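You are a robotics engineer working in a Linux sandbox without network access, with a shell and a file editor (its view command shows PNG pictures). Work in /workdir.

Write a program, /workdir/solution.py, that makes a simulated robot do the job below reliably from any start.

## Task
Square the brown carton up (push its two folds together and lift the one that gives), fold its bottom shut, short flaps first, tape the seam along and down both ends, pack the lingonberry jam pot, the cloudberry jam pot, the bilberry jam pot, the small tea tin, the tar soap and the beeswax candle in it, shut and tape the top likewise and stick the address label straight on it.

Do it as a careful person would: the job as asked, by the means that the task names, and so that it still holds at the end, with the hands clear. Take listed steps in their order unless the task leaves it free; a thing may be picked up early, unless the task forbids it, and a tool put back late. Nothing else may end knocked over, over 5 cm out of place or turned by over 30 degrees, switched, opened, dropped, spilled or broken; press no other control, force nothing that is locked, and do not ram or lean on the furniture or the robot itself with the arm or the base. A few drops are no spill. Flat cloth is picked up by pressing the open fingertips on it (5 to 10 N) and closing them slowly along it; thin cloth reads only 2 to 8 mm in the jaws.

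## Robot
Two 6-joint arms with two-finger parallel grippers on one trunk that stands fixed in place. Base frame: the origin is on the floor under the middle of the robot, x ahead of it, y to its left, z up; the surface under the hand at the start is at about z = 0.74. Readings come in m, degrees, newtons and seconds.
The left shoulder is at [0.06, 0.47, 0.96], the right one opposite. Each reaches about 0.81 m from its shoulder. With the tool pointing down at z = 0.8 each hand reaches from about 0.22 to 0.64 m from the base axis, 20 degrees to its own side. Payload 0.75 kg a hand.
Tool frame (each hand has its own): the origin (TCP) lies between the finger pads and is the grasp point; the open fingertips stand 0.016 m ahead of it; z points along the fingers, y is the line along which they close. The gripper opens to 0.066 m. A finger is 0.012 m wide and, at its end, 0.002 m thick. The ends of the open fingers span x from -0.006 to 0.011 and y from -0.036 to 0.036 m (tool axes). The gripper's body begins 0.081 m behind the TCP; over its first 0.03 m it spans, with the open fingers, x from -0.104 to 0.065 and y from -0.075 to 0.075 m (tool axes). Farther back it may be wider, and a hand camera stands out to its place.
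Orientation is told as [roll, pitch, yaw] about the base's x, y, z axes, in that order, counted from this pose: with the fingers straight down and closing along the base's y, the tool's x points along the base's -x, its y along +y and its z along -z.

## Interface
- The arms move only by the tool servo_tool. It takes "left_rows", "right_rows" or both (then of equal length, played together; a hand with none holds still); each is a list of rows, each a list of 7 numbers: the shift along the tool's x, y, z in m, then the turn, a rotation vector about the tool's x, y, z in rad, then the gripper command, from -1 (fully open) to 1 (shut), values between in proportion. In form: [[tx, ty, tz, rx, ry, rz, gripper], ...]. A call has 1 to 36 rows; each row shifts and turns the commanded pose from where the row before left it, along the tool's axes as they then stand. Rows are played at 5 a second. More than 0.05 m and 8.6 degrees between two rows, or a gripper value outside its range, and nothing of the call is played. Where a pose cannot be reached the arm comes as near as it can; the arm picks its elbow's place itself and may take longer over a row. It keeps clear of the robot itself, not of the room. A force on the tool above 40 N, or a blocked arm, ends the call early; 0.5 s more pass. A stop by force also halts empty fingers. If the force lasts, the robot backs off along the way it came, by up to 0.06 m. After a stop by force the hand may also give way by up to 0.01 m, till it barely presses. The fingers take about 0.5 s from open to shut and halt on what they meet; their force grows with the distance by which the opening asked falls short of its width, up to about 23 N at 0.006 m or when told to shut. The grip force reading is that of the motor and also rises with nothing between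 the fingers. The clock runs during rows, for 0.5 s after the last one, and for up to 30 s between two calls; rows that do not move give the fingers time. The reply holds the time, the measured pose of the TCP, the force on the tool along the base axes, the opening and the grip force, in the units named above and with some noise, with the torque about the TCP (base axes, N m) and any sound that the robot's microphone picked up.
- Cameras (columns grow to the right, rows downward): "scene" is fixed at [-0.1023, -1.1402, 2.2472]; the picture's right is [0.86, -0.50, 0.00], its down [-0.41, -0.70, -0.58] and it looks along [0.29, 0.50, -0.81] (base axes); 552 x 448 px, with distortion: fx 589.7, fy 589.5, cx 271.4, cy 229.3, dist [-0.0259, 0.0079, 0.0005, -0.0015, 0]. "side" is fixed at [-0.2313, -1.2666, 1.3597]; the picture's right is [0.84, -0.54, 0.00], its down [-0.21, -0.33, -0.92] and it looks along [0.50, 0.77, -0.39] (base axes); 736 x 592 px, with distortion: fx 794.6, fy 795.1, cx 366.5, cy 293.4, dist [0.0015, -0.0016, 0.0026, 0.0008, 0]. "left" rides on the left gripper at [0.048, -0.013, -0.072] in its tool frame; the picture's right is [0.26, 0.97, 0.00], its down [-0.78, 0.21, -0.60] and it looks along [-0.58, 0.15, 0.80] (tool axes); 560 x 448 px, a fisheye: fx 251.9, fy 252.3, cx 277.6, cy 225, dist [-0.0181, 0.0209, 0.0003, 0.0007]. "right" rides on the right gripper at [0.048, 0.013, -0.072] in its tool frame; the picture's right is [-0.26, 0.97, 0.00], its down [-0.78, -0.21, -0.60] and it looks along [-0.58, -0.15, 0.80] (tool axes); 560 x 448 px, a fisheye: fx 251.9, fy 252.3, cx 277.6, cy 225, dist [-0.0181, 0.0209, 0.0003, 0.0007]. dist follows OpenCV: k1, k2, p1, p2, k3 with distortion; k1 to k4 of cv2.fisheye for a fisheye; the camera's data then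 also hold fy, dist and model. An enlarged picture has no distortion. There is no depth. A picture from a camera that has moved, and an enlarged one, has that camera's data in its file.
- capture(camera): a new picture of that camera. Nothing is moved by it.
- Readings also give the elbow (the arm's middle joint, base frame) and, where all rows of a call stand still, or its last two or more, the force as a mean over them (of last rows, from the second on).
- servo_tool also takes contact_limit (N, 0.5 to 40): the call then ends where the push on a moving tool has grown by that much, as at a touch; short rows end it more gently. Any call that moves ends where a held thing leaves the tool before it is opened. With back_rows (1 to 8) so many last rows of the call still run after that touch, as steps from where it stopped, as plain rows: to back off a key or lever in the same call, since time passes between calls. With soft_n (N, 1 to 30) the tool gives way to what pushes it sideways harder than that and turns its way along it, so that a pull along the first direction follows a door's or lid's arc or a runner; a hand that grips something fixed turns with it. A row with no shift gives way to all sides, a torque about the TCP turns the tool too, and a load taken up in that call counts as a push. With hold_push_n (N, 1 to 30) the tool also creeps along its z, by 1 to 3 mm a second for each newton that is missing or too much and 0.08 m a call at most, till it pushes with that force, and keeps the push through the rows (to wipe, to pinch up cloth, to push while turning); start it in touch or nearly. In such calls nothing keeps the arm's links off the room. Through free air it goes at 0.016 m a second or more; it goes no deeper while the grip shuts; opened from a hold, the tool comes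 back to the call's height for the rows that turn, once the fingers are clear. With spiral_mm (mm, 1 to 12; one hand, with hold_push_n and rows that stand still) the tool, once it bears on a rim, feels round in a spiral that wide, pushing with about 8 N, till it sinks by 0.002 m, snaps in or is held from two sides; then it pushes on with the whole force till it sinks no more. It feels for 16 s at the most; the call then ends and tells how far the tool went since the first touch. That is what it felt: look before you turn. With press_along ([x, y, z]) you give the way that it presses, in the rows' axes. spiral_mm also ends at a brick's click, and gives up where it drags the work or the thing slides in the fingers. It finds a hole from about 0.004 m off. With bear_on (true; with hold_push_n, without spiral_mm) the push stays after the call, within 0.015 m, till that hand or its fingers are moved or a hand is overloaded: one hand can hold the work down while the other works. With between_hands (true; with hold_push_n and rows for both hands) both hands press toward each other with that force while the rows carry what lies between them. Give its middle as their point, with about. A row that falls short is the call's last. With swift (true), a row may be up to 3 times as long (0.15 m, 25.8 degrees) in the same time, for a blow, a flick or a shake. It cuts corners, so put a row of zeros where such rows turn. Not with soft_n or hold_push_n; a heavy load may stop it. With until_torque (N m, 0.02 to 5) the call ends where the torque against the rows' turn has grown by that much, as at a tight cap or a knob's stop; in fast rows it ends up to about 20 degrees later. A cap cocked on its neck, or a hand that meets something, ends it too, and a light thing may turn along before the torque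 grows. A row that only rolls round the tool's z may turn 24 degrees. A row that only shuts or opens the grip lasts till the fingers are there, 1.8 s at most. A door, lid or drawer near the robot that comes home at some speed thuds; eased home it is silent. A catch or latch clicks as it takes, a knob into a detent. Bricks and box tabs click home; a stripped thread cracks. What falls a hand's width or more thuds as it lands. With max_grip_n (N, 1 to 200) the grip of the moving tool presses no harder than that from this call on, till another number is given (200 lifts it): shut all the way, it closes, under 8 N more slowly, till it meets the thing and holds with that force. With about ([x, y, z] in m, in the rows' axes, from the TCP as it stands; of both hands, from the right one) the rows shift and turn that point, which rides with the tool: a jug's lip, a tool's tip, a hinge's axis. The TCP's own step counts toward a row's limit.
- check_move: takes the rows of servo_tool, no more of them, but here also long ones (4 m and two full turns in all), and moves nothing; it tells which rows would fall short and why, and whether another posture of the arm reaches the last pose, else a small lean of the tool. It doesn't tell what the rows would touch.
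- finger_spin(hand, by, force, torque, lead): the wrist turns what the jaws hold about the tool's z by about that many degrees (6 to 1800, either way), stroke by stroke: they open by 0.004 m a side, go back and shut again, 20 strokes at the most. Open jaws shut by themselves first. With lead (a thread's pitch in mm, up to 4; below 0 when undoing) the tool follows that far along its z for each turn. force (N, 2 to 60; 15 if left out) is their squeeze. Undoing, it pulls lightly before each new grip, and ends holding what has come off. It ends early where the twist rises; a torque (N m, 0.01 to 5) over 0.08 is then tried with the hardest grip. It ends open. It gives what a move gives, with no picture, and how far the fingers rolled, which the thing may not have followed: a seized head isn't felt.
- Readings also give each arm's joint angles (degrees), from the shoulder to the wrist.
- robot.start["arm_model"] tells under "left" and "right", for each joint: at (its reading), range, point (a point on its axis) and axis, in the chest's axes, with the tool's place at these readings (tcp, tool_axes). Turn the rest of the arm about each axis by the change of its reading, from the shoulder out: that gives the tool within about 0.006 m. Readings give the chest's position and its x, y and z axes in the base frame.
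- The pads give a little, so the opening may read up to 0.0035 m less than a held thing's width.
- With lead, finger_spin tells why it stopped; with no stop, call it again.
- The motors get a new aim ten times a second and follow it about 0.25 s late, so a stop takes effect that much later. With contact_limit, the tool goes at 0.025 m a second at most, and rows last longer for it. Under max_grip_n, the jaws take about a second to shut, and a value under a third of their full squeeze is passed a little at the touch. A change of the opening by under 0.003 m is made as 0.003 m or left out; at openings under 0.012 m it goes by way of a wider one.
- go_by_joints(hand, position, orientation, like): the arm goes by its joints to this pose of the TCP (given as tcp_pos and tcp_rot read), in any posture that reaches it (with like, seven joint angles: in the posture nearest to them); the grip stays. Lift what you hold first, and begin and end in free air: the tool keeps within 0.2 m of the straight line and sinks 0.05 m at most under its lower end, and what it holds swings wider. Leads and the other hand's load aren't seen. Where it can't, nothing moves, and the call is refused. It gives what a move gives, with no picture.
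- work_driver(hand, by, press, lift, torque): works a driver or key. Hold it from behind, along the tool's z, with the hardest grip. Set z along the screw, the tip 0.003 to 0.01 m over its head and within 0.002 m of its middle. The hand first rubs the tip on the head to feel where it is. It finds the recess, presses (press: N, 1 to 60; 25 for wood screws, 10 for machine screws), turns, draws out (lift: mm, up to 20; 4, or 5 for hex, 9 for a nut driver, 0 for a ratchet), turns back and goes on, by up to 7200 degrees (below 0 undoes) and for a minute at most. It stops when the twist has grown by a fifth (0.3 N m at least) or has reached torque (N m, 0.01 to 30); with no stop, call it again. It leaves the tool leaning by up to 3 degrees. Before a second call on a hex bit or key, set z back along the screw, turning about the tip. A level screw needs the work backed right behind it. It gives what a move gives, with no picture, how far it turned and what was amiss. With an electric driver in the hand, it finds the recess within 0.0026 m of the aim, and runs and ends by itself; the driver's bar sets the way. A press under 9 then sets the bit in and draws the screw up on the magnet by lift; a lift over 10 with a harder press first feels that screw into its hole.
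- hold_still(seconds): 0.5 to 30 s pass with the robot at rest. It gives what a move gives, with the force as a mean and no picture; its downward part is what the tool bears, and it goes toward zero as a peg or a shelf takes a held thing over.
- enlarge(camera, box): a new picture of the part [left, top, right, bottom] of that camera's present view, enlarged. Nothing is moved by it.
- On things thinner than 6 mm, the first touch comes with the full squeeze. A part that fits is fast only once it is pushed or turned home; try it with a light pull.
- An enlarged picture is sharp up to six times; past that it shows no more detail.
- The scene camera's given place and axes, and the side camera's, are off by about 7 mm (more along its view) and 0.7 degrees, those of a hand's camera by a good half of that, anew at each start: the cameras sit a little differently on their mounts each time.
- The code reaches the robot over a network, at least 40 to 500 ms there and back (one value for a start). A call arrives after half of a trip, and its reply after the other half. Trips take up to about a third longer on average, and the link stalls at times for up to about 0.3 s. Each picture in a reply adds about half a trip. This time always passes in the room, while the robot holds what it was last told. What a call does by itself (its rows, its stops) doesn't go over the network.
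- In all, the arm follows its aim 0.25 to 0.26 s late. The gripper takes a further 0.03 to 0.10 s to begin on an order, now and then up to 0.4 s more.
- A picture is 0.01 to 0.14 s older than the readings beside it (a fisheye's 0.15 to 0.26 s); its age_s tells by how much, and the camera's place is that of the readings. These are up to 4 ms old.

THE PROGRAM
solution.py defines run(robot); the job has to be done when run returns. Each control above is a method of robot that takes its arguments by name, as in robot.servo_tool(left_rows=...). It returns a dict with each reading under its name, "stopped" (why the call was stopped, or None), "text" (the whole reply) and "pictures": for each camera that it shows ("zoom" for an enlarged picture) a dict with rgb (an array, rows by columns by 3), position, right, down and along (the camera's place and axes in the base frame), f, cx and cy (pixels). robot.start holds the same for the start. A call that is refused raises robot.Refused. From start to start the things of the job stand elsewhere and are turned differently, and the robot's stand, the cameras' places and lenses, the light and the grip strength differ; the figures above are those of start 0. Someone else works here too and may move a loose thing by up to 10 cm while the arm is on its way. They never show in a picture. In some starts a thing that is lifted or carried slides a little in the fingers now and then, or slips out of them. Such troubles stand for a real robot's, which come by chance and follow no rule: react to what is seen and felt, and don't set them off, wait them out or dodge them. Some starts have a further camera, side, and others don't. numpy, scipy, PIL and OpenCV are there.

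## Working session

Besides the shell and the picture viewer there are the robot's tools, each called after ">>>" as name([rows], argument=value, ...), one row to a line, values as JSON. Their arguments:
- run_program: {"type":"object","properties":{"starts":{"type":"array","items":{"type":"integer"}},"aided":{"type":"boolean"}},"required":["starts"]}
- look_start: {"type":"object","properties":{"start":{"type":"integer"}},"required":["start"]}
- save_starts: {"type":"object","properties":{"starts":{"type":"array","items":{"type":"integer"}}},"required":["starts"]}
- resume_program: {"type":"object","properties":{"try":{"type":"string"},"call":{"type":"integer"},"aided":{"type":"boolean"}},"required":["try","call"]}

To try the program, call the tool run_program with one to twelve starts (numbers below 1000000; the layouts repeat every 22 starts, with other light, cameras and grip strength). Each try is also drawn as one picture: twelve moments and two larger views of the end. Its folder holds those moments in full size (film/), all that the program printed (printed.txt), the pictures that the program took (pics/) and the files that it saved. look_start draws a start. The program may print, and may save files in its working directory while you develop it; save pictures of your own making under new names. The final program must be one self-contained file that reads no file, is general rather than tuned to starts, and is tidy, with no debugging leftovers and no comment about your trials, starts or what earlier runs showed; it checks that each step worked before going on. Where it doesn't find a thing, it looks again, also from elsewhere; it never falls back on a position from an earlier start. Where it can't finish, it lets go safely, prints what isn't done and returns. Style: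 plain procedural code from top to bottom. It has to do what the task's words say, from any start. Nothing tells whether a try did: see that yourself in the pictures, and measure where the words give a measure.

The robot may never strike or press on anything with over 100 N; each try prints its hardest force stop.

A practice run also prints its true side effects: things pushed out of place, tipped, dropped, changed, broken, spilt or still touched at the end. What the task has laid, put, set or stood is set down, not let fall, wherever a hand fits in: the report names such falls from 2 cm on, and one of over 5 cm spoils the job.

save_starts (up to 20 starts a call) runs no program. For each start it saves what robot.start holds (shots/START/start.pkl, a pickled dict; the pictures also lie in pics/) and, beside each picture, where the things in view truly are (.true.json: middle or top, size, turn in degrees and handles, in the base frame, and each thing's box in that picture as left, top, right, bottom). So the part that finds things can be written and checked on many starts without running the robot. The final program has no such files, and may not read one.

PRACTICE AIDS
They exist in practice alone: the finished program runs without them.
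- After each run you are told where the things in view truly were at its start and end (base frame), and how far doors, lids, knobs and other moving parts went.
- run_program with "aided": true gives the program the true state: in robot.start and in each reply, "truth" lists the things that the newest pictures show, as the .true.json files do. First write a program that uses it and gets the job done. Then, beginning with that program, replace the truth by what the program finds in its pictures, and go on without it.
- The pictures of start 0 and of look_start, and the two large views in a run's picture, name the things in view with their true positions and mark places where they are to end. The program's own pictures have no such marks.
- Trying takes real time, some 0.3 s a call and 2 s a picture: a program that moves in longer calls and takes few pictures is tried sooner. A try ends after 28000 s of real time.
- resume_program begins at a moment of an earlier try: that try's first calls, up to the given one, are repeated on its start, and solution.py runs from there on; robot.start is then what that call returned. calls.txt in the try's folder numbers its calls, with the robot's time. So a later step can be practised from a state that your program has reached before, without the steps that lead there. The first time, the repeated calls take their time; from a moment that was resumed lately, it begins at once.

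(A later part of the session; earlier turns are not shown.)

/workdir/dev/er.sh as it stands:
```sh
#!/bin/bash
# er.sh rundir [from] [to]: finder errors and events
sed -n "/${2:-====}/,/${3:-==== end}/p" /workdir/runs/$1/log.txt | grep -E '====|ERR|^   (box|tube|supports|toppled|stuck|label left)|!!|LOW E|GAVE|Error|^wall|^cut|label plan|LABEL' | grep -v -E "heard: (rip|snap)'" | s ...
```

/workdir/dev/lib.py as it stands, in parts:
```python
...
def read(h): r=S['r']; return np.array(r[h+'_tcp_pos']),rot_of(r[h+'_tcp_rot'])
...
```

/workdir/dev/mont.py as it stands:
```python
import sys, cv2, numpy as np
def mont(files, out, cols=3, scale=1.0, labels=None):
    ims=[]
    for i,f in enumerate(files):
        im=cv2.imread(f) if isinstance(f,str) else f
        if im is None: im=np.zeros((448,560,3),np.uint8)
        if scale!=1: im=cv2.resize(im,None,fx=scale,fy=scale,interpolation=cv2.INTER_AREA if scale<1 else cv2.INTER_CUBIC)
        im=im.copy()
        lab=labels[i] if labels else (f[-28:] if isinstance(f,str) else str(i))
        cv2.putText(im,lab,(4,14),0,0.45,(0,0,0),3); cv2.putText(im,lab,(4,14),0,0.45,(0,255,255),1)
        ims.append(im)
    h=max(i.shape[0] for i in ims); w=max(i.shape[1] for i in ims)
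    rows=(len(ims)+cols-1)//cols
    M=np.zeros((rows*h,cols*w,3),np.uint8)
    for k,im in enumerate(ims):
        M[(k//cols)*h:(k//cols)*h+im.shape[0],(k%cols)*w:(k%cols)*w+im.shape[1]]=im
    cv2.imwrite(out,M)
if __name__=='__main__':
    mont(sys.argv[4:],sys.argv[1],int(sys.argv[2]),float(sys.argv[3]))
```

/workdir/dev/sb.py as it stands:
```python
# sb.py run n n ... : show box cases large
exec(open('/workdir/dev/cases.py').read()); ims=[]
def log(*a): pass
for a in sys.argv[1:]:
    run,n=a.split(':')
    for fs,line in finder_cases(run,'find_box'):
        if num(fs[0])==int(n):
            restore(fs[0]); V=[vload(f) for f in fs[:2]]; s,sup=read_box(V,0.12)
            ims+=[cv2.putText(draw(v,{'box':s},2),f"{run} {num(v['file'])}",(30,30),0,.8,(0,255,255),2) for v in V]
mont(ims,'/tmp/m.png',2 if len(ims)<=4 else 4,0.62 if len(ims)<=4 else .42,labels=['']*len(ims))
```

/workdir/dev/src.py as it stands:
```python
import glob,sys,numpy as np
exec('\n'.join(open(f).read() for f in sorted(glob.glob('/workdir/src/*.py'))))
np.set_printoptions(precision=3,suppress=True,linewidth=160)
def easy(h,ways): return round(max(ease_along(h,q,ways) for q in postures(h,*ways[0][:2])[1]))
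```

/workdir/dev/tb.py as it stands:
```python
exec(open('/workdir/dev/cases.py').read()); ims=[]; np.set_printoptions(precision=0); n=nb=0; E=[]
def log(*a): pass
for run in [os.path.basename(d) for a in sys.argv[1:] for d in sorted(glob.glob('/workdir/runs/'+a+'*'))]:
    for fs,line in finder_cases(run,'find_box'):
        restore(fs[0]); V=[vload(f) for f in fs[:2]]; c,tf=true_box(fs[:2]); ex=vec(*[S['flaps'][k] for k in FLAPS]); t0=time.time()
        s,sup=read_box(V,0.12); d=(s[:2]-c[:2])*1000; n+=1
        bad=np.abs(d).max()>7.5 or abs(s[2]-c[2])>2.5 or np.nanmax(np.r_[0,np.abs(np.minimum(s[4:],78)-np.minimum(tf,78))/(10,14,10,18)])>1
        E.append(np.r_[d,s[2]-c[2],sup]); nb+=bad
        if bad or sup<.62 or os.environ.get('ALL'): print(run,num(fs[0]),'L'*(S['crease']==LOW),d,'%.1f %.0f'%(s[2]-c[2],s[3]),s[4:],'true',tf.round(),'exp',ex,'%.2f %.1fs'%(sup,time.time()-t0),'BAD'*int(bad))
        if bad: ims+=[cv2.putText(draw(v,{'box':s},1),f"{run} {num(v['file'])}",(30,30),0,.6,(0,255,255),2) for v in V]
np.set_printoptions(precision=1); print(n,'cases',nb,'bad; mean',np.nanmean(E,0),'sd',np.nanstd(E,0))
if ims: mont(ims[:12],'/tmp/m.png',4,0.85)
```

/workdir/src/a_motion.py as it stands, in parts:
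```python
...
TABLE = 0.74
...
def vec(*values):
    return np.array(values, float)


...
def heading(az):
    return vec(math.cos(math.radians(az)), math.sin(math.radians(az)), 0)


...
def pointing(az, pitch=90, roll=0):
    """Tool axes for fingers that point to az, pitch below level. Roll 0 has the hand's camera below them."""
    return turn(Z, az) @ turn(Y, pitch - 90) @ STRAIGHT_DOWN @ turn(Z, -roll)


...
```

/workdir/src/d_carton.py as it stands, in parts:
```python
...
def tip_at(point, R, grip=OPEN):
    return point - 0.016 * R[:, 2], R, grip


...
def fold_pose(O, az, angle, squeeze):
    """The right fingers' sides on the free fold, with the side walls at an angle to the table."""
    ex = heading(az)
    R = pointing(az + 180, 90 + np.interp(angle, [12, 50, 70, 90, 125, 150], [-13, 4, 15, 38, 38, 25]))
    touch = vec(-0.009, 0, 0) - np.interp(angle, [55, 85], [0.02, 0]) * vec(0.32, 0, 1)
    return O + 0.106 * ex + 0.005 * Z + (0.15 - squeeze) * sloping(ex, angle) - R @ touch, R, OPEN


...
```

>>> run_program(starts=[11,5,9,14], aided=true)

```text
start 11: the program ran to its end; ended at 384 s after 263 calls; force stops 0; side effects: none; picture: runs/088_start11/film.png
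truly, at the start (base frame, m): brown carton middle [0.463, -0.125, 0.742], turned -96.0 degrees; lingonberry jam pot middle [0.582, 0.04, 0.771], turned -177.0 degrees; brown carton inside top [0.422, -0.121, 0.818], turned -96.0 degrees; cloudberry jam pot middle [0.36, 0.078, 0.771], turned 178.0 degrees; bilberry jam pot middle [0.352, 0.171, 0.771], turned 70.0 degrees; small tea tin middle [0.45, 0.185, 0.774], turned -1.0 degrees; tar soap middle [0.494, 0.282, 0.753], turned -86.0 degrees; beeswax candle middle [0.452, 0.042, 0.769], turned -46.0 degrees; address label middle [0.625, 0.159, 0.815], turned -93.0 degrees; brown carton left bottom flap middle [0.384, -0.087, 0.748], turned to 0.0 degrees (shut 90.0, open 0.0); brown carton front bottom flap middle [0.378, -0.117, 0.742], turned to 0.0 degrees (shut 90.0, open 0.0); brown carton left wall middle [0.466, -0.095, 0.748], turned to 2.0 degrees (shut 90.0, open 0.0); brown carton back bottom flap middle [0.363, -0.266, 0.751], turned to 0.0 degrees (shut 90.0, open 0.0); brown carton right bottom flap middle [0.364, -0.296, 0.744], turned to -0.0 degrees (shut 90.0, open 0.0); brown carton back wall middle [0.449, -0.274, 0.751], turned to 178.0 degrees (shut 90.0, open 0.0); brown carton right wall middle [0.446, -0.304, 0.744], turned to 2.0 degrees (shut 90.0, open 0.0)
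truly, at the end (base frame, m): brown carton middle [0.432, -0.02, 0.742], turned -89.0 degrees; lingonberry jam pot middle [0.582, 0.04, 0.771], turned -177.0 degrees; brown carton inside top [0.39, -0.021, 0.818], turned -89.0 degrees; cloudberry jam pot middle [0.292, -0.58, 0.771], turned -167.0 degrees; bilberry jam pot middle [0.325, 0.356, 0.771], turned 54.0 degrees; small tea tin middle [0.406, 0.255, 0.774], turned 0.0 degrees; tar soap middle [0.494, 0.282, 0.753], turned -86.0 degrees; beeswax candle middle [0.397, -0.605, 0.769], turned -42.0 degrees; address label middle [0.625, 0.159, 0.815], turned -93.0 degrees; red tape gun middle [0.505, -0.51, 0.769], turned -11.0 degrees; brown carton left bottom flap middle [0.348, 0.049, 0.81], turned to 0.0 degrees (shut 90.0, open 0.0); brown carton left wall middle [0.43, 0.05, 0.81], turned to 60.8 degrees (shut 90.0, open 0.0); brown carton left top flap middle [0.513, 0.052, 0.81], turned to 0.4 degrees (shut 90.0, open 0.0); brown carton right bottom flap middle [0.353, -0.165, 0.808], turned to -0.0 degrees (shut 90.0, open 0.0); brown carton right wall middle [0.435, -0.163, 0.808], turned to 60.8 degrees (shut 90.0, open 0.0); brown carton back bottom flap middle [0.347, -0.095, 0.876], turned to 0.0 degrees (shut 90.0, open 0.0)
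truly, parts that move: brown carton left bottom flap turns from 90 (shut) to 0 (open) degrees: 0 at the start, 0 to 0 on the way, 0 at the end; brown carton front bottom flap turns from 90 (shut) to 0 (open) degrees: 0 at the start, 0 to 1.2 on the way, 1.1 at the end; brown carton left wall turns from 90 (shut) to 0 (open) degrees: 2 at the start, 2 to 101.3 on the way, 60.8 at the end; brown carton back bottom flap turns from 90 (shut) to 0 (open) degrees: 0 at the start, 0 to 0 on the way, 0 at the end; brown carton right bottom flap turns from 90 (shut) to 0 (open) degrees: -0 at the start, -0 to -0 on the way, -0 at the end; brown carton back wall turns from 90 (shut) to 0 (open) degrees: 178 at the start, 61.8 to 178 on the way, 119.2 at the end; brown carton right wall turns from 90 (shut) to 0 (open) degrees: 2 at the start, 2 to 118.2 on the way, 60.8 at the end; brown carton right top flap turns from 90 (shut) to 0 (open) degrees: -0 at the start, -0 to -0 on the way, -0 at the end
GAVE UP square_up the carton does not stay square

start 5: the program ran to its end; ended at 369 s after 171 calls; force stops 0; side effects: none; picture: runs/088_start5/film.png
truly, at the start (base frame, m): brown carton middle [0.456, -0.353, 0.742], turned -82.0 degrees; lingonberry jam pot middle [0.462, -0.162, 0.771], turned -124.0 degrees; brown carton inside top [0.414, -0.359, 0.818], turned -82.0 degrees; cloudberry jam pot middle [0.561, -0.165, 0.771], turned -90.0 degrees; bilberry jam pot middle [0.244, -0.092, 0.771], turned -14.0 degrees; small tea tin middle [0.365, -0.082, 0.774], turned -54.0 degrees; tar soap middle [0.44, -0.055, 0.753], turned 93.0 degrees; beeswax candle middle [0.272, -0.015, 0.769], turned -156.0 degrees; address label middle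 [0.544, -0.024, 0.815], turned -70.0 degrees; brown carton left bottom flap middle [0.37, -0.334, 0.748], turned to 0.0 degrees (shut 90.0, open 0.0); brown carton front bottom flap middle [0.37, -0.365, 0.742], turned to 0.0 degrees (shut 90.0, open 0.0); brown carton left wall middle [0.452, -0.323, 0.748], turned to 2.0 degrees (shut 90.0, open 0.0); brown carton back bottom flap middle [0.39, -0.513, 0.751], turned to 0.0 degrees (shut 90.0, open 0.0); brown carton back wall middle [0.475, -0.502, 0.751], turned to 178.0 degrees (shut 90.0, open 0.0); brown carton right bottom flap middle [0.398, -0.542, 0.744], turned to -0.0 degrees (shut 90.0, open 0.0); brown carton right wall middle [0.479, -0.532, 0.744], turned to 2.0 degrees (shut 90.0, open 0.0)
truly, at the end (base frame, m): brown carton middle [0.456, -0.353, 0.742], turned -82.0 degrees; lingonberry jam pot middle [0.451, -0.897, 0.771], turned 116.0 degrees; brown carton inside top [0.414, -0.359, 0.818], turned -82.0 degrees; cloudberry jam pot middle [0.561, -0.165, 0.771], turned -90.0 degrees; bilberry jam pot middle [0.244, -0.93, 0.771], turned -133.0 degrees; small tea tin middle [0.295, -0.69, 0.774], turned -69.0 degrees; tar soap middle [0.35, -0.055, 0.753], turned 94.0 degrees; beeswax candle middle [0.258, -0.594, 0.769], turned 113.0 degrees; address label middle [0.544, -0.024, 0.815], turned -70.0 degrees; brown carton back bottom flap middle [0.39, -0.513, 0.751], turned to 0.0 degrees (shut 90.0, open 0.0); brown carton right bottom flap middle [0.398, -0.542, 0.744], turned to -0.0 degrees (shut 90.0, open 0.0); brown carton back wall middle [0.475, -0.502, 0.751], turned to 178.0 degrees (shut 90.0, open 0.0); brown carton front bottom flap middle [0.37, -0.365, 0.742], turned to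 0.0 degrees (shut 90.0, open 0.0); brown carton left bottom flap middle [0.37, -0.334, 0.748], turned to 0.0 degrees (shut 90.0, open 0.0); brown carton right wall middle [0.479, -0.532, 0.744], turned to 2.0 degrees (shut 90.0, open 0.0); brown carton left wall middle [0.452, -0.323, 0.748], turned to 2.0 degrees (shut 90.0, open 0.0)
truly, parts that move: brown carton left bottom flap turns from 90 (shut) to 0 (open) degrees: 0 at the start, 0 to 0 on the way, 0 at the end; brown carton front bottom flap turns from 90 (shut) to 0 (open) degrees: 0 at the start, 0 to 0 on the way, 0 at the end; brown carton left wall turns from 90 (shut) to 0 (open) degrees: 2 at the start, 2 to 2 on the way, 2 at the end; brown carton back bottom flap turns from 90 (shut) to 0 (open) degrees: 0 at the start, 0 to 0 on the way, 0 at the end; brown carton back wall turns from 90 (shut) to 0 (open) degrees: 178 at the start, 178 to 178 on the way, 178 at the end; brown carton right bottom flap turns from 90 (shut) to 0 (open) degrees: -0 at the start, -0 to -0 on the way, -0 at the end; brown carton right wall turns from 90 (shut) to 0 (open) degrees: 2 at the start, 2 to 2 on the way, 2 at the end; brown carton right top flap turns from 90 (shut) to 0 (open) degrees: -0 at the start, -0 to -0 on the way, -0 at the end
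GAVE UP clear_work_area not found: bilberry jam pot

start 9: the program ran to its end; ended at 314 s after 189 calls; force stops 0; side effects: none; picture: runs/088_start9/film.png
truly, at the start (base frame, m): brown carton middle [0.448, -0.206, 0.742], turned -69.0 degrees; lingonberry jam pot middle [0.614, -0.046, 0.771], turned -141.0 degrees; brown carton inside top [0.409, -0.222, 0.818], turned -69.0 degrees; cloudberry jam pot middle [0.404, 0.085, 0.771], turned 140.0 degrees; bilberry jam pot middle [0.515, 0.242, 0.771], turned -14.0 degrees; small tea tin middle [0.416, 0.276, 0.774], turned -126.0 degrees; tar soap middle [0.399, -0.024, 0.753], turned -167.0 degrees; beeswax candle middle [0.315, 0.12, 0.769], turned 53.0 degrees; address label middle [0.643, 0.073, 0.815], turned -79.0 degrees; brown carton left bottom flap middle [0.36, -0.208, 0.748], turned to 0.0 degrees (shut 90.0, open 0.0); brown carton front bottom flap middle [0.367, -0.238, 0.742], turned to 0.0 degrees (shut 90.0, open 0.0); brown carton left wall middle [0.437, -0.178, 0.748], turned to 2.0 degrees (shut 90.0, open 0.0); brown carton left top flap middle [0.514, -0.148, 0.748], turned to 0.0 degrees (shut 90.0, open 0.0); brown carton front top flap middle [0.528, -0.175, 0.742], turned to 0.0 degrees (shut 90.0, open 0.0); brown carton back bottom flap middle [0.422, -0.377, 0.751], turned to 0.0 degrees (shut 90.0, open 0.0); brown carton back wall middle [0.502, -0.346, 0.751], turned to 178.0 degrees (shut 90.0, open 0.0)
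truly, at the end (base frame, m): brown carton middle [0.383, -0.038, 0.864], turned 175.0 degrees; lingonberry jam pot middle [0.614, -0.046, 0.771], turned -141.0 degrees; brown carton inside top [0.376, -0.115, 0.906], turned 175.0 degrees; cloudberry jam pot middle [0.293, -0.527, 0.771], turned 20.0 degrees; bilberry jam pot middle [0.515, 0.242, 0.771], turned -14.0 degrees; small tea tin middle [0.416, 0.276, 0.774], turned -126.0 degrees; tar soap middle [0.387, -0.675, 0.753], turned 180.0 degrees; beeswax candle middle [0.292, -0.636, 0.769], turned 113.0 degrees; address label middle [0.643, 0.073, 0.815], turned -79.0 degrees; brown carton back bottom flap middle [0.365, -0.191, 0.95], turned to -0.2 degrees (shut 90.0, open 0.0); brown carton back wall middle [0.365, -0.191, 0.864], turned to 91.7 degrees (shut 90.0, open 0.0); red tape gun middle [0.51, -0.583, 0.769], turned -13.0 degrees; brown carton front bottom flap middle [0.383, -0.038, 0.95], turned to 0.0 degrees (shut 90.0, open 0.0); brown carton left bottom flap middle [0.449, -0.12, 0.93], turned to 55.3 degrees (shut 90.0, open 0.0); brown carton right bottom flap middle [0.268, -0.105, 0.946], turned to 1.4 degrees (shut 90.0, open 0.0); brown carton back top flap middle [0.365, -0.19, 0.778], turned to 1.1 degrees (shut 90.0, open 0.0)
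truly, parts that move: brown carton left bottom flap turns from 90 (shut) to 0 (open) degrees: 0 at the start, 0 to 107.7 on the way, 55.3 at the end; brown carton front bottom flap turns from 90 (shut) to 0 (open) degrees: 0 at the start, 0 to 0 on the way, 0 at the end; brown carton left wall turns from 90 (shut) to 0 (open) degrees: 2 at the start, 2 to 103.4 on the way, 88.3 at the end; brown carton left top flap turns from 90 (shut) to 0 (open) degrees: 0 at the start, 0 to 0 on the way, 0 at the end; brown carton front top flap turns from 90 (shut) to 0 (open) degrees: 0 at the start, -0.1 to 0.6 on the way, -0.1 at the end; brown carton back bottom flap turns from 90 (shut) to 0 (open) degrees: 0 at the start, -6.4 to 0 on the way, -0.2 at the end; brown carton back wall turns from 90 (shut) to 0 (open) degrees: 178 at the start, 45 to 178 on the way, 91.7 at the end; brown carton right bottom flap turns from 90 (shut) to 0 (open) degrees: -0 at the start, -0 to 2.4 on the way, 1.4 at the end
GAVE UP shut_flaps the right arm finds no way

start 14: the program ran to its end; ended at 465 s after 236 calls; force stops 0; side effects: none; picture: runs/088_start14/film.png
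truly, at the start (base frame, m): brown carton middle [0.492, -0.179, 0.742], turned -90.0 degrees; lingonberry jam pot middle [0.463, 0.011, 0.771], turned -120.0 degrees; brown carton inside top [0.45, -0.179, 0.818], turned -90.0 degrees; cloudberry jam pot middle [0.335, 0.017, 0.771], turned -67.0 degrees; bilberry jam pot middle [0.496, 0.105, 0.771], turned -87.0 degrees; small tea tin middle [0.567, -0.004, 0.774], turned 1.0 degrees; tar soap middle [0.554, 0.266, 0.753], turned -61.0 degrees; beeswax candle middle [0.388, 0.128, 0.769], turned 46.0 degrees; address label middle [0.616, 0.113, 0.815], turned -100.0 degrees; brown carton back bottom flap middle [0.405, -0.328, 0.751], turned to 0.0 degrees (shut 90.0, open 0.0); brown carton front bottom flap middle [0.406, -0.178, 0.742], turned to 0.0 degrees (shut 90.0, open 0.0); brown carton left bottom flap middle [0.41, -0.148, 0.748], turned to 0.0 degrees (shut 90.0, open 0.0); brown carton back wall middle [0.491, -0.329, 0.751], turned to 178.0 degrees (shut 90.0, open 0.0); brown carton right bottom flap middle [0.409, -0.359, 0.744], turned to -0.0 degrees (shut 90.0, open 0.0); brown carton left wall middle [0.493, -0.149, 0.748], turned to 2.0 degrees (shut 90.0, open 0.0); brown carton right wall middle [0.491, -0.359, 0.744], turned to 2.0 degrees (shut 90.0, open 0.0)
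truly, at the end (base frame, m): brown carton middle [0.408, -0.056, 0.864], turned 159.0 degrees; lingonberry jam pot middle [0.589, -0.697, 0.771], turned -180.0 degrees; brown carton inside top [0.38, -0.128, 0.906], turned 159.0 degrees; cloudberry jam pot middle [0.295, -0.685, 0.771], turned -82.0 degrees; bilberry jam pot middle [0.454, 0.225, 0.771], turned -87.0 degrees; small tea tin middle [0.575, 0.034, 0.774], turned 15.0 degrees; tar soap middle [0.554, 0.266, 0.753], turned -61.0 degrees; beeswax candle middle [0.3, -0.53, 0.769], turned 34.0 degrees; address label middle [0.616, 0.113, 0.815], turned -100.0 degrees; brown carton back bottom flap middle [0.352, -0.199, 0.95], turned to 1.2 degrees (shut 90.0, open 0.0); brown carton back wall middle [0.352, -0.2, 0.864], turned to 90.6 degrees (shut 90.0, open 0.0); red tape gun middle [0.507, -0.583, 0.769], turned 19.0 degrees; brown carton left bottom flap middle [0.45, -0.155, 0.93], turned to 55.5 degrees (shut 90.0, open 0.0); brown carton left wall middle [0.48, -0.166, 0.864], turned to 89.4 degrees (shut 90.0, open 0.0); brown carton back top flap middle [0.352, -0.199, 0.778], turned to 0.9 degrees (shut 90.0, open 0.0); brown carton front bottom flap middle [0.408, -0.056, 0.95], turned to -1.5 degrees (shut 90.0, open 0.0)
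truly, parts that move: brown carton back bottom flap turns from 90 (shut) to 0 (open) degrees: 0 at the start, -5.5 to 5.8 on the way, 1.2 at the end; brown carton front bottom flap turns from 90 (shut) to 0 (open) degrees: 0 at the start, -1.5 to 0.9 on the way, -1.5 at the end; brown carton left bottom flap turns from 90 (shut) to 0 (open) degrees: 0 at the start, 0 to 107 on the way, 55.5 at the end; brown carton back wall turns from 90 (shut) to 0 (open) degrees: 178 at the start, 45 to 178 on the way, 90.6 at the end; brown carton right bottom flap turns from 90 (shut) to 0 (open) degrees: -0 at the start, -0 to 1.8 on the way, 1.2 at the end; brown carton left wall turns from 90 (shut) to 0 (open) degrees: 2 at the start, 2 to 103.4 on the way, 89.4 at the end; brown carton right wall turns from 90 (shut) to 0 (open) degrees: 2 at the start, 2 to 135 on the way, 89.4 at the end; brown carton back top flap turns from 90 (shut) to 0 (open) degrees: 0 at the start, -5 to 0.9 on the way, 0.9 at the end
GAVE UP shut_flaps the box is not seen to stand
```

```bash
cd /workdir && dev/er.sh 088_start11 square_up; dev/er.sh 088_start5 clear_work; dev/er.sh 088_start9 square_up;  dev/er.sh 088_start14 square_up
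```

```text
==== square_up 106 t179| carton +5,-1,+0.0 wall 2/2.0 at [.468 -.126] -96| carton +2,-0,-.5 wall 2/None at [.411 -.144] -92| carton +4,+0,+0.1 wall 2/2.0 at [.412 -.104] -91|s.93| tube +0,+5,-.9 wall 12/None at [.422 -.075] -91| LOW EASE (travel) -9 right fold_over:1349| LOW EASE -12 right fold_over:1363|[193] !! ['right hand out of reach, approached as far as the arm can: row 7 (row 7: joint 2 at its end (1 is at the shoulder); short by .005 m and .0 degrees)']| LOW EASE -15 right fold_over:1366|[194] !! ['right hand out of reach, approached as far as the arm can: row 1 (row 1: joint 2 at its end (1 is at the shoulder); short by .008 m and 1.0 degrees)']| LOW EASE -5 right fold_over:1367|s.93| tube +0,+1,-.4 wall 60/None at [.428 -.047] -90| LOW EASE (travel) -22 right fold_over:1349| LOW EASE -21 right fold_over:1363|[222] !! ['right hand out of reach, approached as far as the arm can: row 4 (row 4: joint 2 at its end (1 is at the shoulder); short by .006 m and .0 degrees)']| LOW EASE -24 right fold_over:1366|[223] !! ['right hand out of reach, approached as far as the arm can: row 1 (row 1: joint 2, 5 at its end (1 is at the shoulder); short by .012 m and 1.0 degree']| LOW EASE -5 right fold_over:1367|s.94| tube +1,+2,-.9 wall 60/None at [.43 -.028] -90| LOW EASE (travel) -30 right fold_over:1349| LOW EASE -1 right fold_over:1360| LOW EASE -29 right fold_over:1363|[251] !! ['right hand out of reach, approached as far as the arm can: row 3 (row 3: joint 2, 5 at its end (1 is at the shoulder); short by .013 m and .0 degree']| LOW EASE -32 right fold_over:1366|[252] !! ['right hand out of reach, approached as far as the arm can: row 1 (row 1: joint 2, 5 at its end (1 is at the shoulder); short by .012 m and 1.0 degree']| LOW EASE -5 right fold_over:1367|s.94|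 tube -0,+3,-.6 wall 60/None at [.432 -.017] -90|GAVE UP the carton does not stay square
== end 263 t384|
==== clear_work_area 28 t42| good bees +0,-2| good bees -0,-2| good smal +0,+0| good smal +2,+2| good bilb +1,-2| good bilb +1,+3| good ling +0,+1| good ling +2,-1| good tar +89,+0,-.2| supports {'tar so': .98, 'lingon': .75, 'cloudb': .87, 'small ': .82, 'beeswa': .75}| toppled? bilberry jam pot .19728375932104059 [.235 -.494 26.229] .3806678841417447| supports {'tar so': .99, 'lingon': .77, 'cloudb': .84, 'small ': .85, 'beeswa': .76}| toppled? bilberry jam pot .17726822830874947 [.238 -.486 2.178] .3985294926636031| LOW EASE (travel) -18 left look_round:754| supports {'tar so': .99, 'lingon': .79, 'cloudb': .87, 'small ': .88, 'beeswa': .8}| toppled? bilberry jam pot .24420894106867927 [.283 .215 91.645] .37819120912115567| goods tar +0,-1,-.3 | ling +1,+1 | clou -2,-0 | smal +1,+1 | bees +2,+0 cpu 105|GAVE UP not found: bilberry jam pot
== end 171 t369|
==== square_up 67 t131| carton +2,+1,+0.0 wall 2/2.0 at [.45 -.205] -69| carton +0,+1,-.1 wall 2/2.0 at [.41 -.177] -88|s.95| tube -2,+6,-.5 wall 13/None at [.408 -.154] -89|s.98| tube -2,+1,-.9 wall 90/None at [.414 -.13] -88
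== stand_up 150 t251|s.92| box -1,+3,-.2 f-2/0 n6/2 l1/0 r2/-0 at [.37 -.109] -4 cpu 2
== shut_flaps 170 t286|s.93| box -4,+3,-.5 f58/55 n6/1 l1/0 r2/-0 at [.37 -.112] -5 cpu 2|GAVE UP the right arm finds no way
== end 189 t314|
==== square_up 82 t181| carton +1,+1,-.3 wall 2/2.0 at [.493 -.178] -90| carton +0,+0,+0.3 wall 2/2.0 at [.416 -.171] -93|s.94| tube -1,+5,-.7 wall 12/None at [.433 -.137] -94|s.88| tube -2,-1,-.5 wall 91/None at [.436 -.131] -99
== stand_up 164 t327|s.71| box -3,-10,+5.8 f-3/-0 n7/1 l-1/1 r48/-0 at [.372 -.121] 1 cpu 2
== shut_flaps 184 t368|s.67| box -1,-15,+7.6 f-2/-0 n6/1 l-2/1 r54/1 at [.375 -.129] 1 cpu 2|s.6| box -1,-21,+12.3 f-5/-0 n72/1 l-0/1 r54/1 at [.375 -.138] 1 cpu 2|s.44|s.48| box -5,-10,+22.3 f55/56 n72/1 l-0/-2 r54/1 at [.375 -.138] 1 cpu 5|GAVE UP the box is not seen to stand
== end 236 t464|
```

```bash
cd /workdir && grep -B3 -A1 REFUSED runs/088_start9/log.txt | cut -c1-260 | tail -8; python3 dev/tb.py 088 | tail -8; python3 dev/sb.py 088_start14:$(ls runs/088_start14/p*stand_up_left.png | head -1 | sed -E 's/.*\/p0*([0-9]+)_.*/\1/') 088_start9:$(ls runs/088_start9/p*shut_flaps_left.png | head -1 | sed -E 's/.*\/p0*([0-9]+)_.*/\1/'); python3 dev/mont.py /tmp/m2.png 3 0.8 $(ls runs/088_start9/p*_X[abc]_right.png | tail -3)
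```

```text
[178] t304 T look_at:786 r p [ 0.21  -0.169  1.151] e [ 0 -1 -6] [-1  0  0] b [0 0 0] F [ 0 -5 -7] gap 66 j [ 76 -16  94 -20  87  59]
[180] t305 T look_at:786 r p [ 0.31  -0.162  1.146] e [ 0 -1 -7] [-1  1  0] b [0 0 0] F [-5 -6 -7] gap 66 j [51  0 75  1 93 15]
[182] t307 T look_at:786 r p [ 0.316 -0.261  1.158] e [ 2  1 -6] [-1  1  0] b [0 0 0] F [7 3 6] gap 66 j [ 27 -18  93  22  85 -37]
[184] go_by_joints REFUSED it found no way there; nothing moved
[187] go_by_joints REFUSED it found no way there; nothing moved
GAVE UP the right arm finds no way
088_start14 175  [ -3. -10.] 5.8 89 [48. -3. -1.  7.] true [-0. -0.  1.  1.] exp [0. 0. 0. 0.] 0.71 1.8s BAD
088_start14 195  [ -1. -15.] 7.6 84 [54. -2. -2.  6.] true [ 1. -0.  1.  1.] exp [48. -3. -1.  7.] 0.67 1.7s BAD
088_start14 215  [ -1. -21.] 12.3 80 [54. -5. -0. 72.] true [ 1. -0.  1.  1.] exp [54. -2. -2.  6.] 0.60 1.7s BAD
088_start14 229  [  6. -31.] 17.6 90 [54. 56.  0. 11.] true [ 1. 56. -2.  1.] exp [54. 55. -0. 72.] 0.44 1.6s BAD
6 cases 4 bad; mean [ -0.6 -11.7   7.1   0.7] sd [ 3.3 12.   6.5  0.2]
```

View /tmp/m.png

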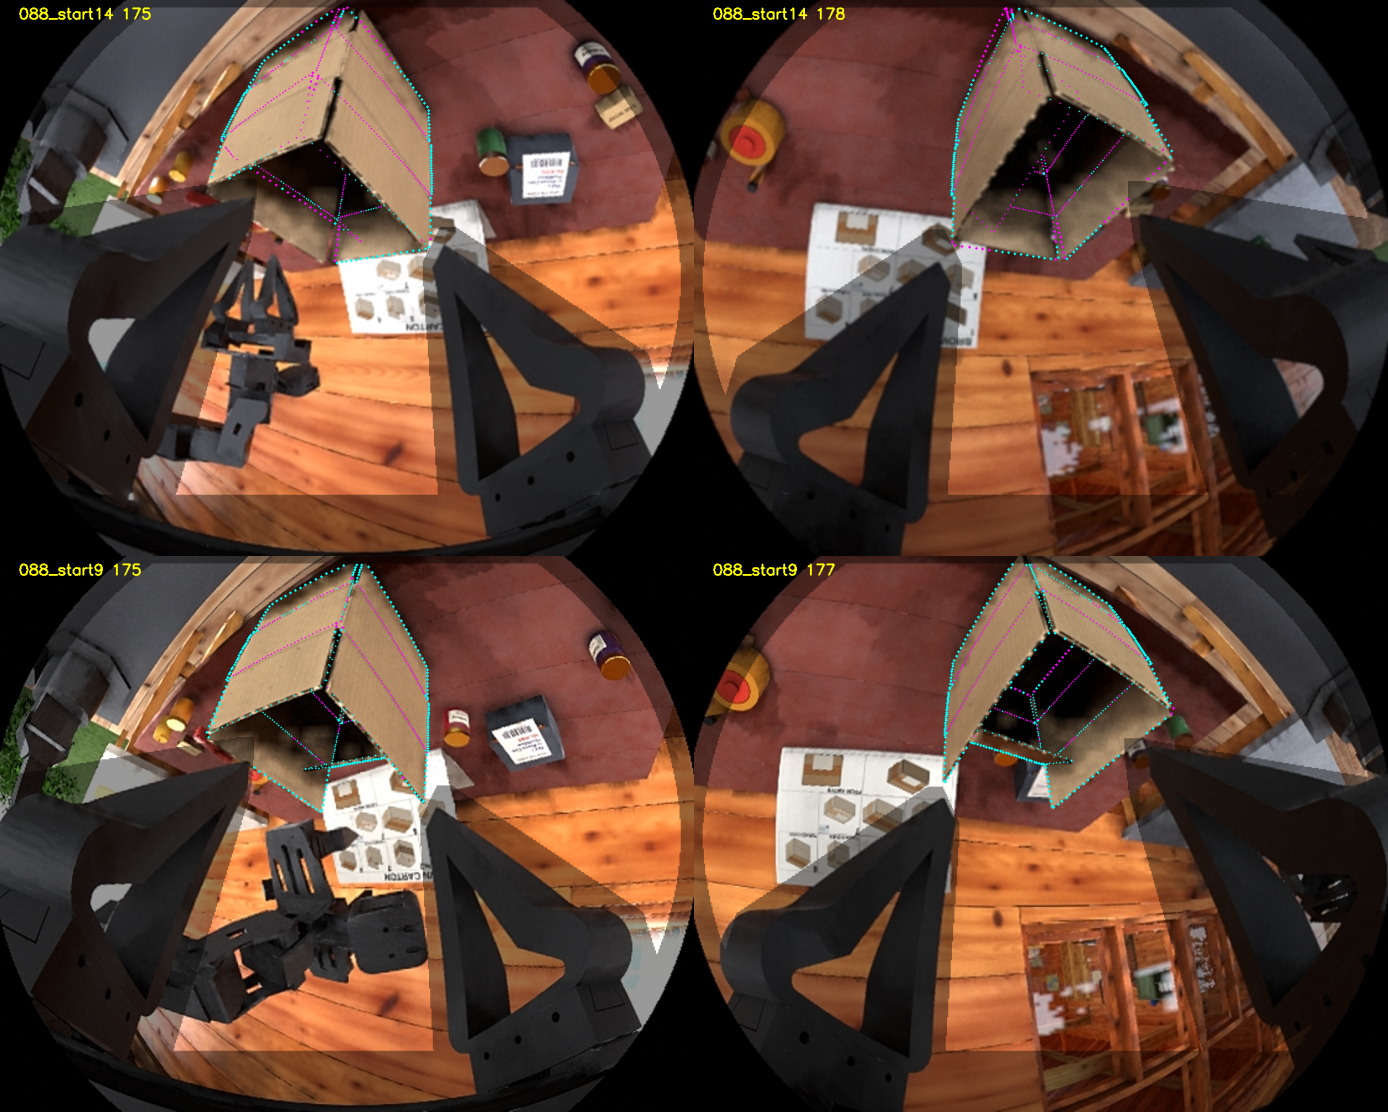

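View /tmp/m2.png

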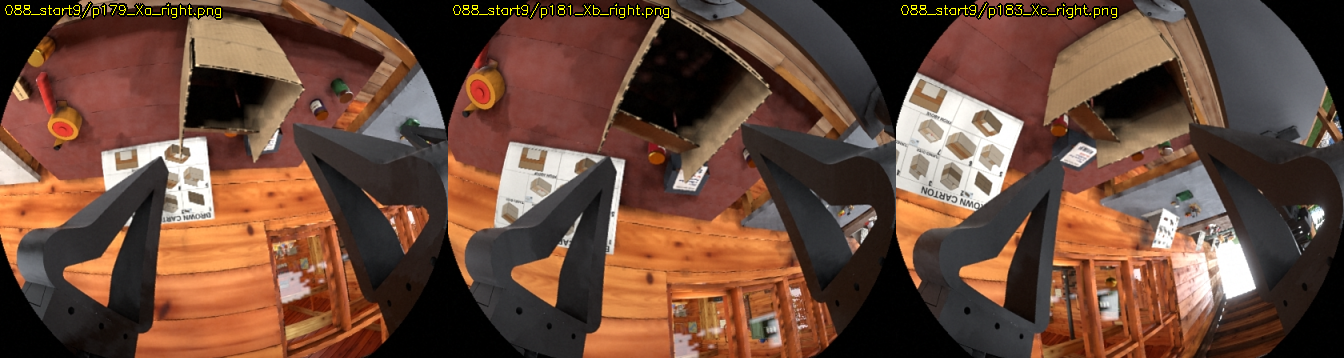

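```bash
cd /workdir && cat > /tmp/t.py <<'EOF'
exec(open('/workdir/dev/src.py').read())
print('    ',' '.join('%5.2f'%y for y in np.arange(-.16,-.01,.02)))
for az in (-87,-93):
  for x in (.33,.36,.39,.42,.45):
    print(az,x,' '.join('%5d'%easy('right',[fold_pose(vec(x,y,TABLE),az,a,.012) for a in (20,50,90,110,125,138)]) for y in np.arange(-.16,-.01,.02)))
print('left stop')
for x in (.33,.36,.39,.42,.45):
    print(x,' '.join('%5d'%min(easy('left',[tip_at(vec(x,y,TABLE)-.122*heading(-87),pointing(-87,55,90))]),easy('left',[tip_at(vec(x,y,TABLE)-.116*heading(-87),pointing(-87,44))])) for y in np.arange(-.26,-.11,.02)))
EOF
python3 /tmp/t.py; grep -h -E "ERR find_(carton|tube)" runs/08[78]*/log.txt | sed -E 's/.*find_(.).*wall ([0-9]+).* at \[ *([0-9.]+) +([-0-9.]+) *\] ([-0-9]+).*/\1\2:\3,\4,\5/' | tr '\n' ' '
```

```text
     -0.16 -0.14 -0.12 -0.10 -0.08 -0.06 -0.04 -0.02
-87 0.33    23    23    23    21    18    14     6    -5
-87 0.36    27    26    23    19    15     8    -1   -10
-87 0.39    26    22    19    15     8     0    -9   -17
-87 0.42    22    18    14     7    -1    -9   -17   -25
-87 0.45    17    13     6    -2   -10   -18   -26   -34
-93 0.33    19    19    19    19    15    11     4    -7
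-93 0.36    23    22    20    17    12     5    -5   -12
-93 0.39    24    21    17    13     5    -5   -11   -20
-93 0.42    20    17    12     4    -5   -12   -20   -28
-93 0.45    15    10     2    -5   -13   -21   -28   -36
left stop
0.33     9    13    14    15    16    15    15    15
0.36     6    10    13    16    18    19    18    18
0.39     1     6    10    13    15    18    19    21
0.42    -6     1     6     9    12    15    17    19
0.45   -14    -7     0     5     8    11    13    15
c2:0.449,-0.273,-90 c2:0.397,-0.162,-81 c2:0.403,-0.178,-86 t12:0.406,-0.154,-87 t90:0.415,-0.129,-88 c2:0.47,-0.127,-96 c2:0.408,-0.118,-99 c2:0.435,-0.104,-90 c2:0.408,-0.107,-91 t11:0.412,-0.085,-90 t89:0.418,-0.069,-90 c2:0.456,-0.351,-83 c2:0.355,-0.145,-74 c2:0.318,-0.135,-88 c2:0.326,-0.18,-89 t12:0.324,-0.118,-89 t92:0.353,-0.082,-86 c2:0.468,-0.126,-96 c2:0.411,-0.144,-92 c2:0.412,-0.104,-91 t12:0.422,-0.075,-91 t60:0.428,-0.047,-90 t60:0.43,-0.028,-90 t60:0.432,-0.017,-90 c2:0.493,-0.178,-90 c2:0.416,-0.171,-93 t12:0.433,-0.137,-94 t91:0.436,-0.131,-99 c2:0.45,-0.205,-69 c2:0.41,-0.177,-88 t13:0.408,-0.154,-89 t90:0.414,-0.13,-88 
```

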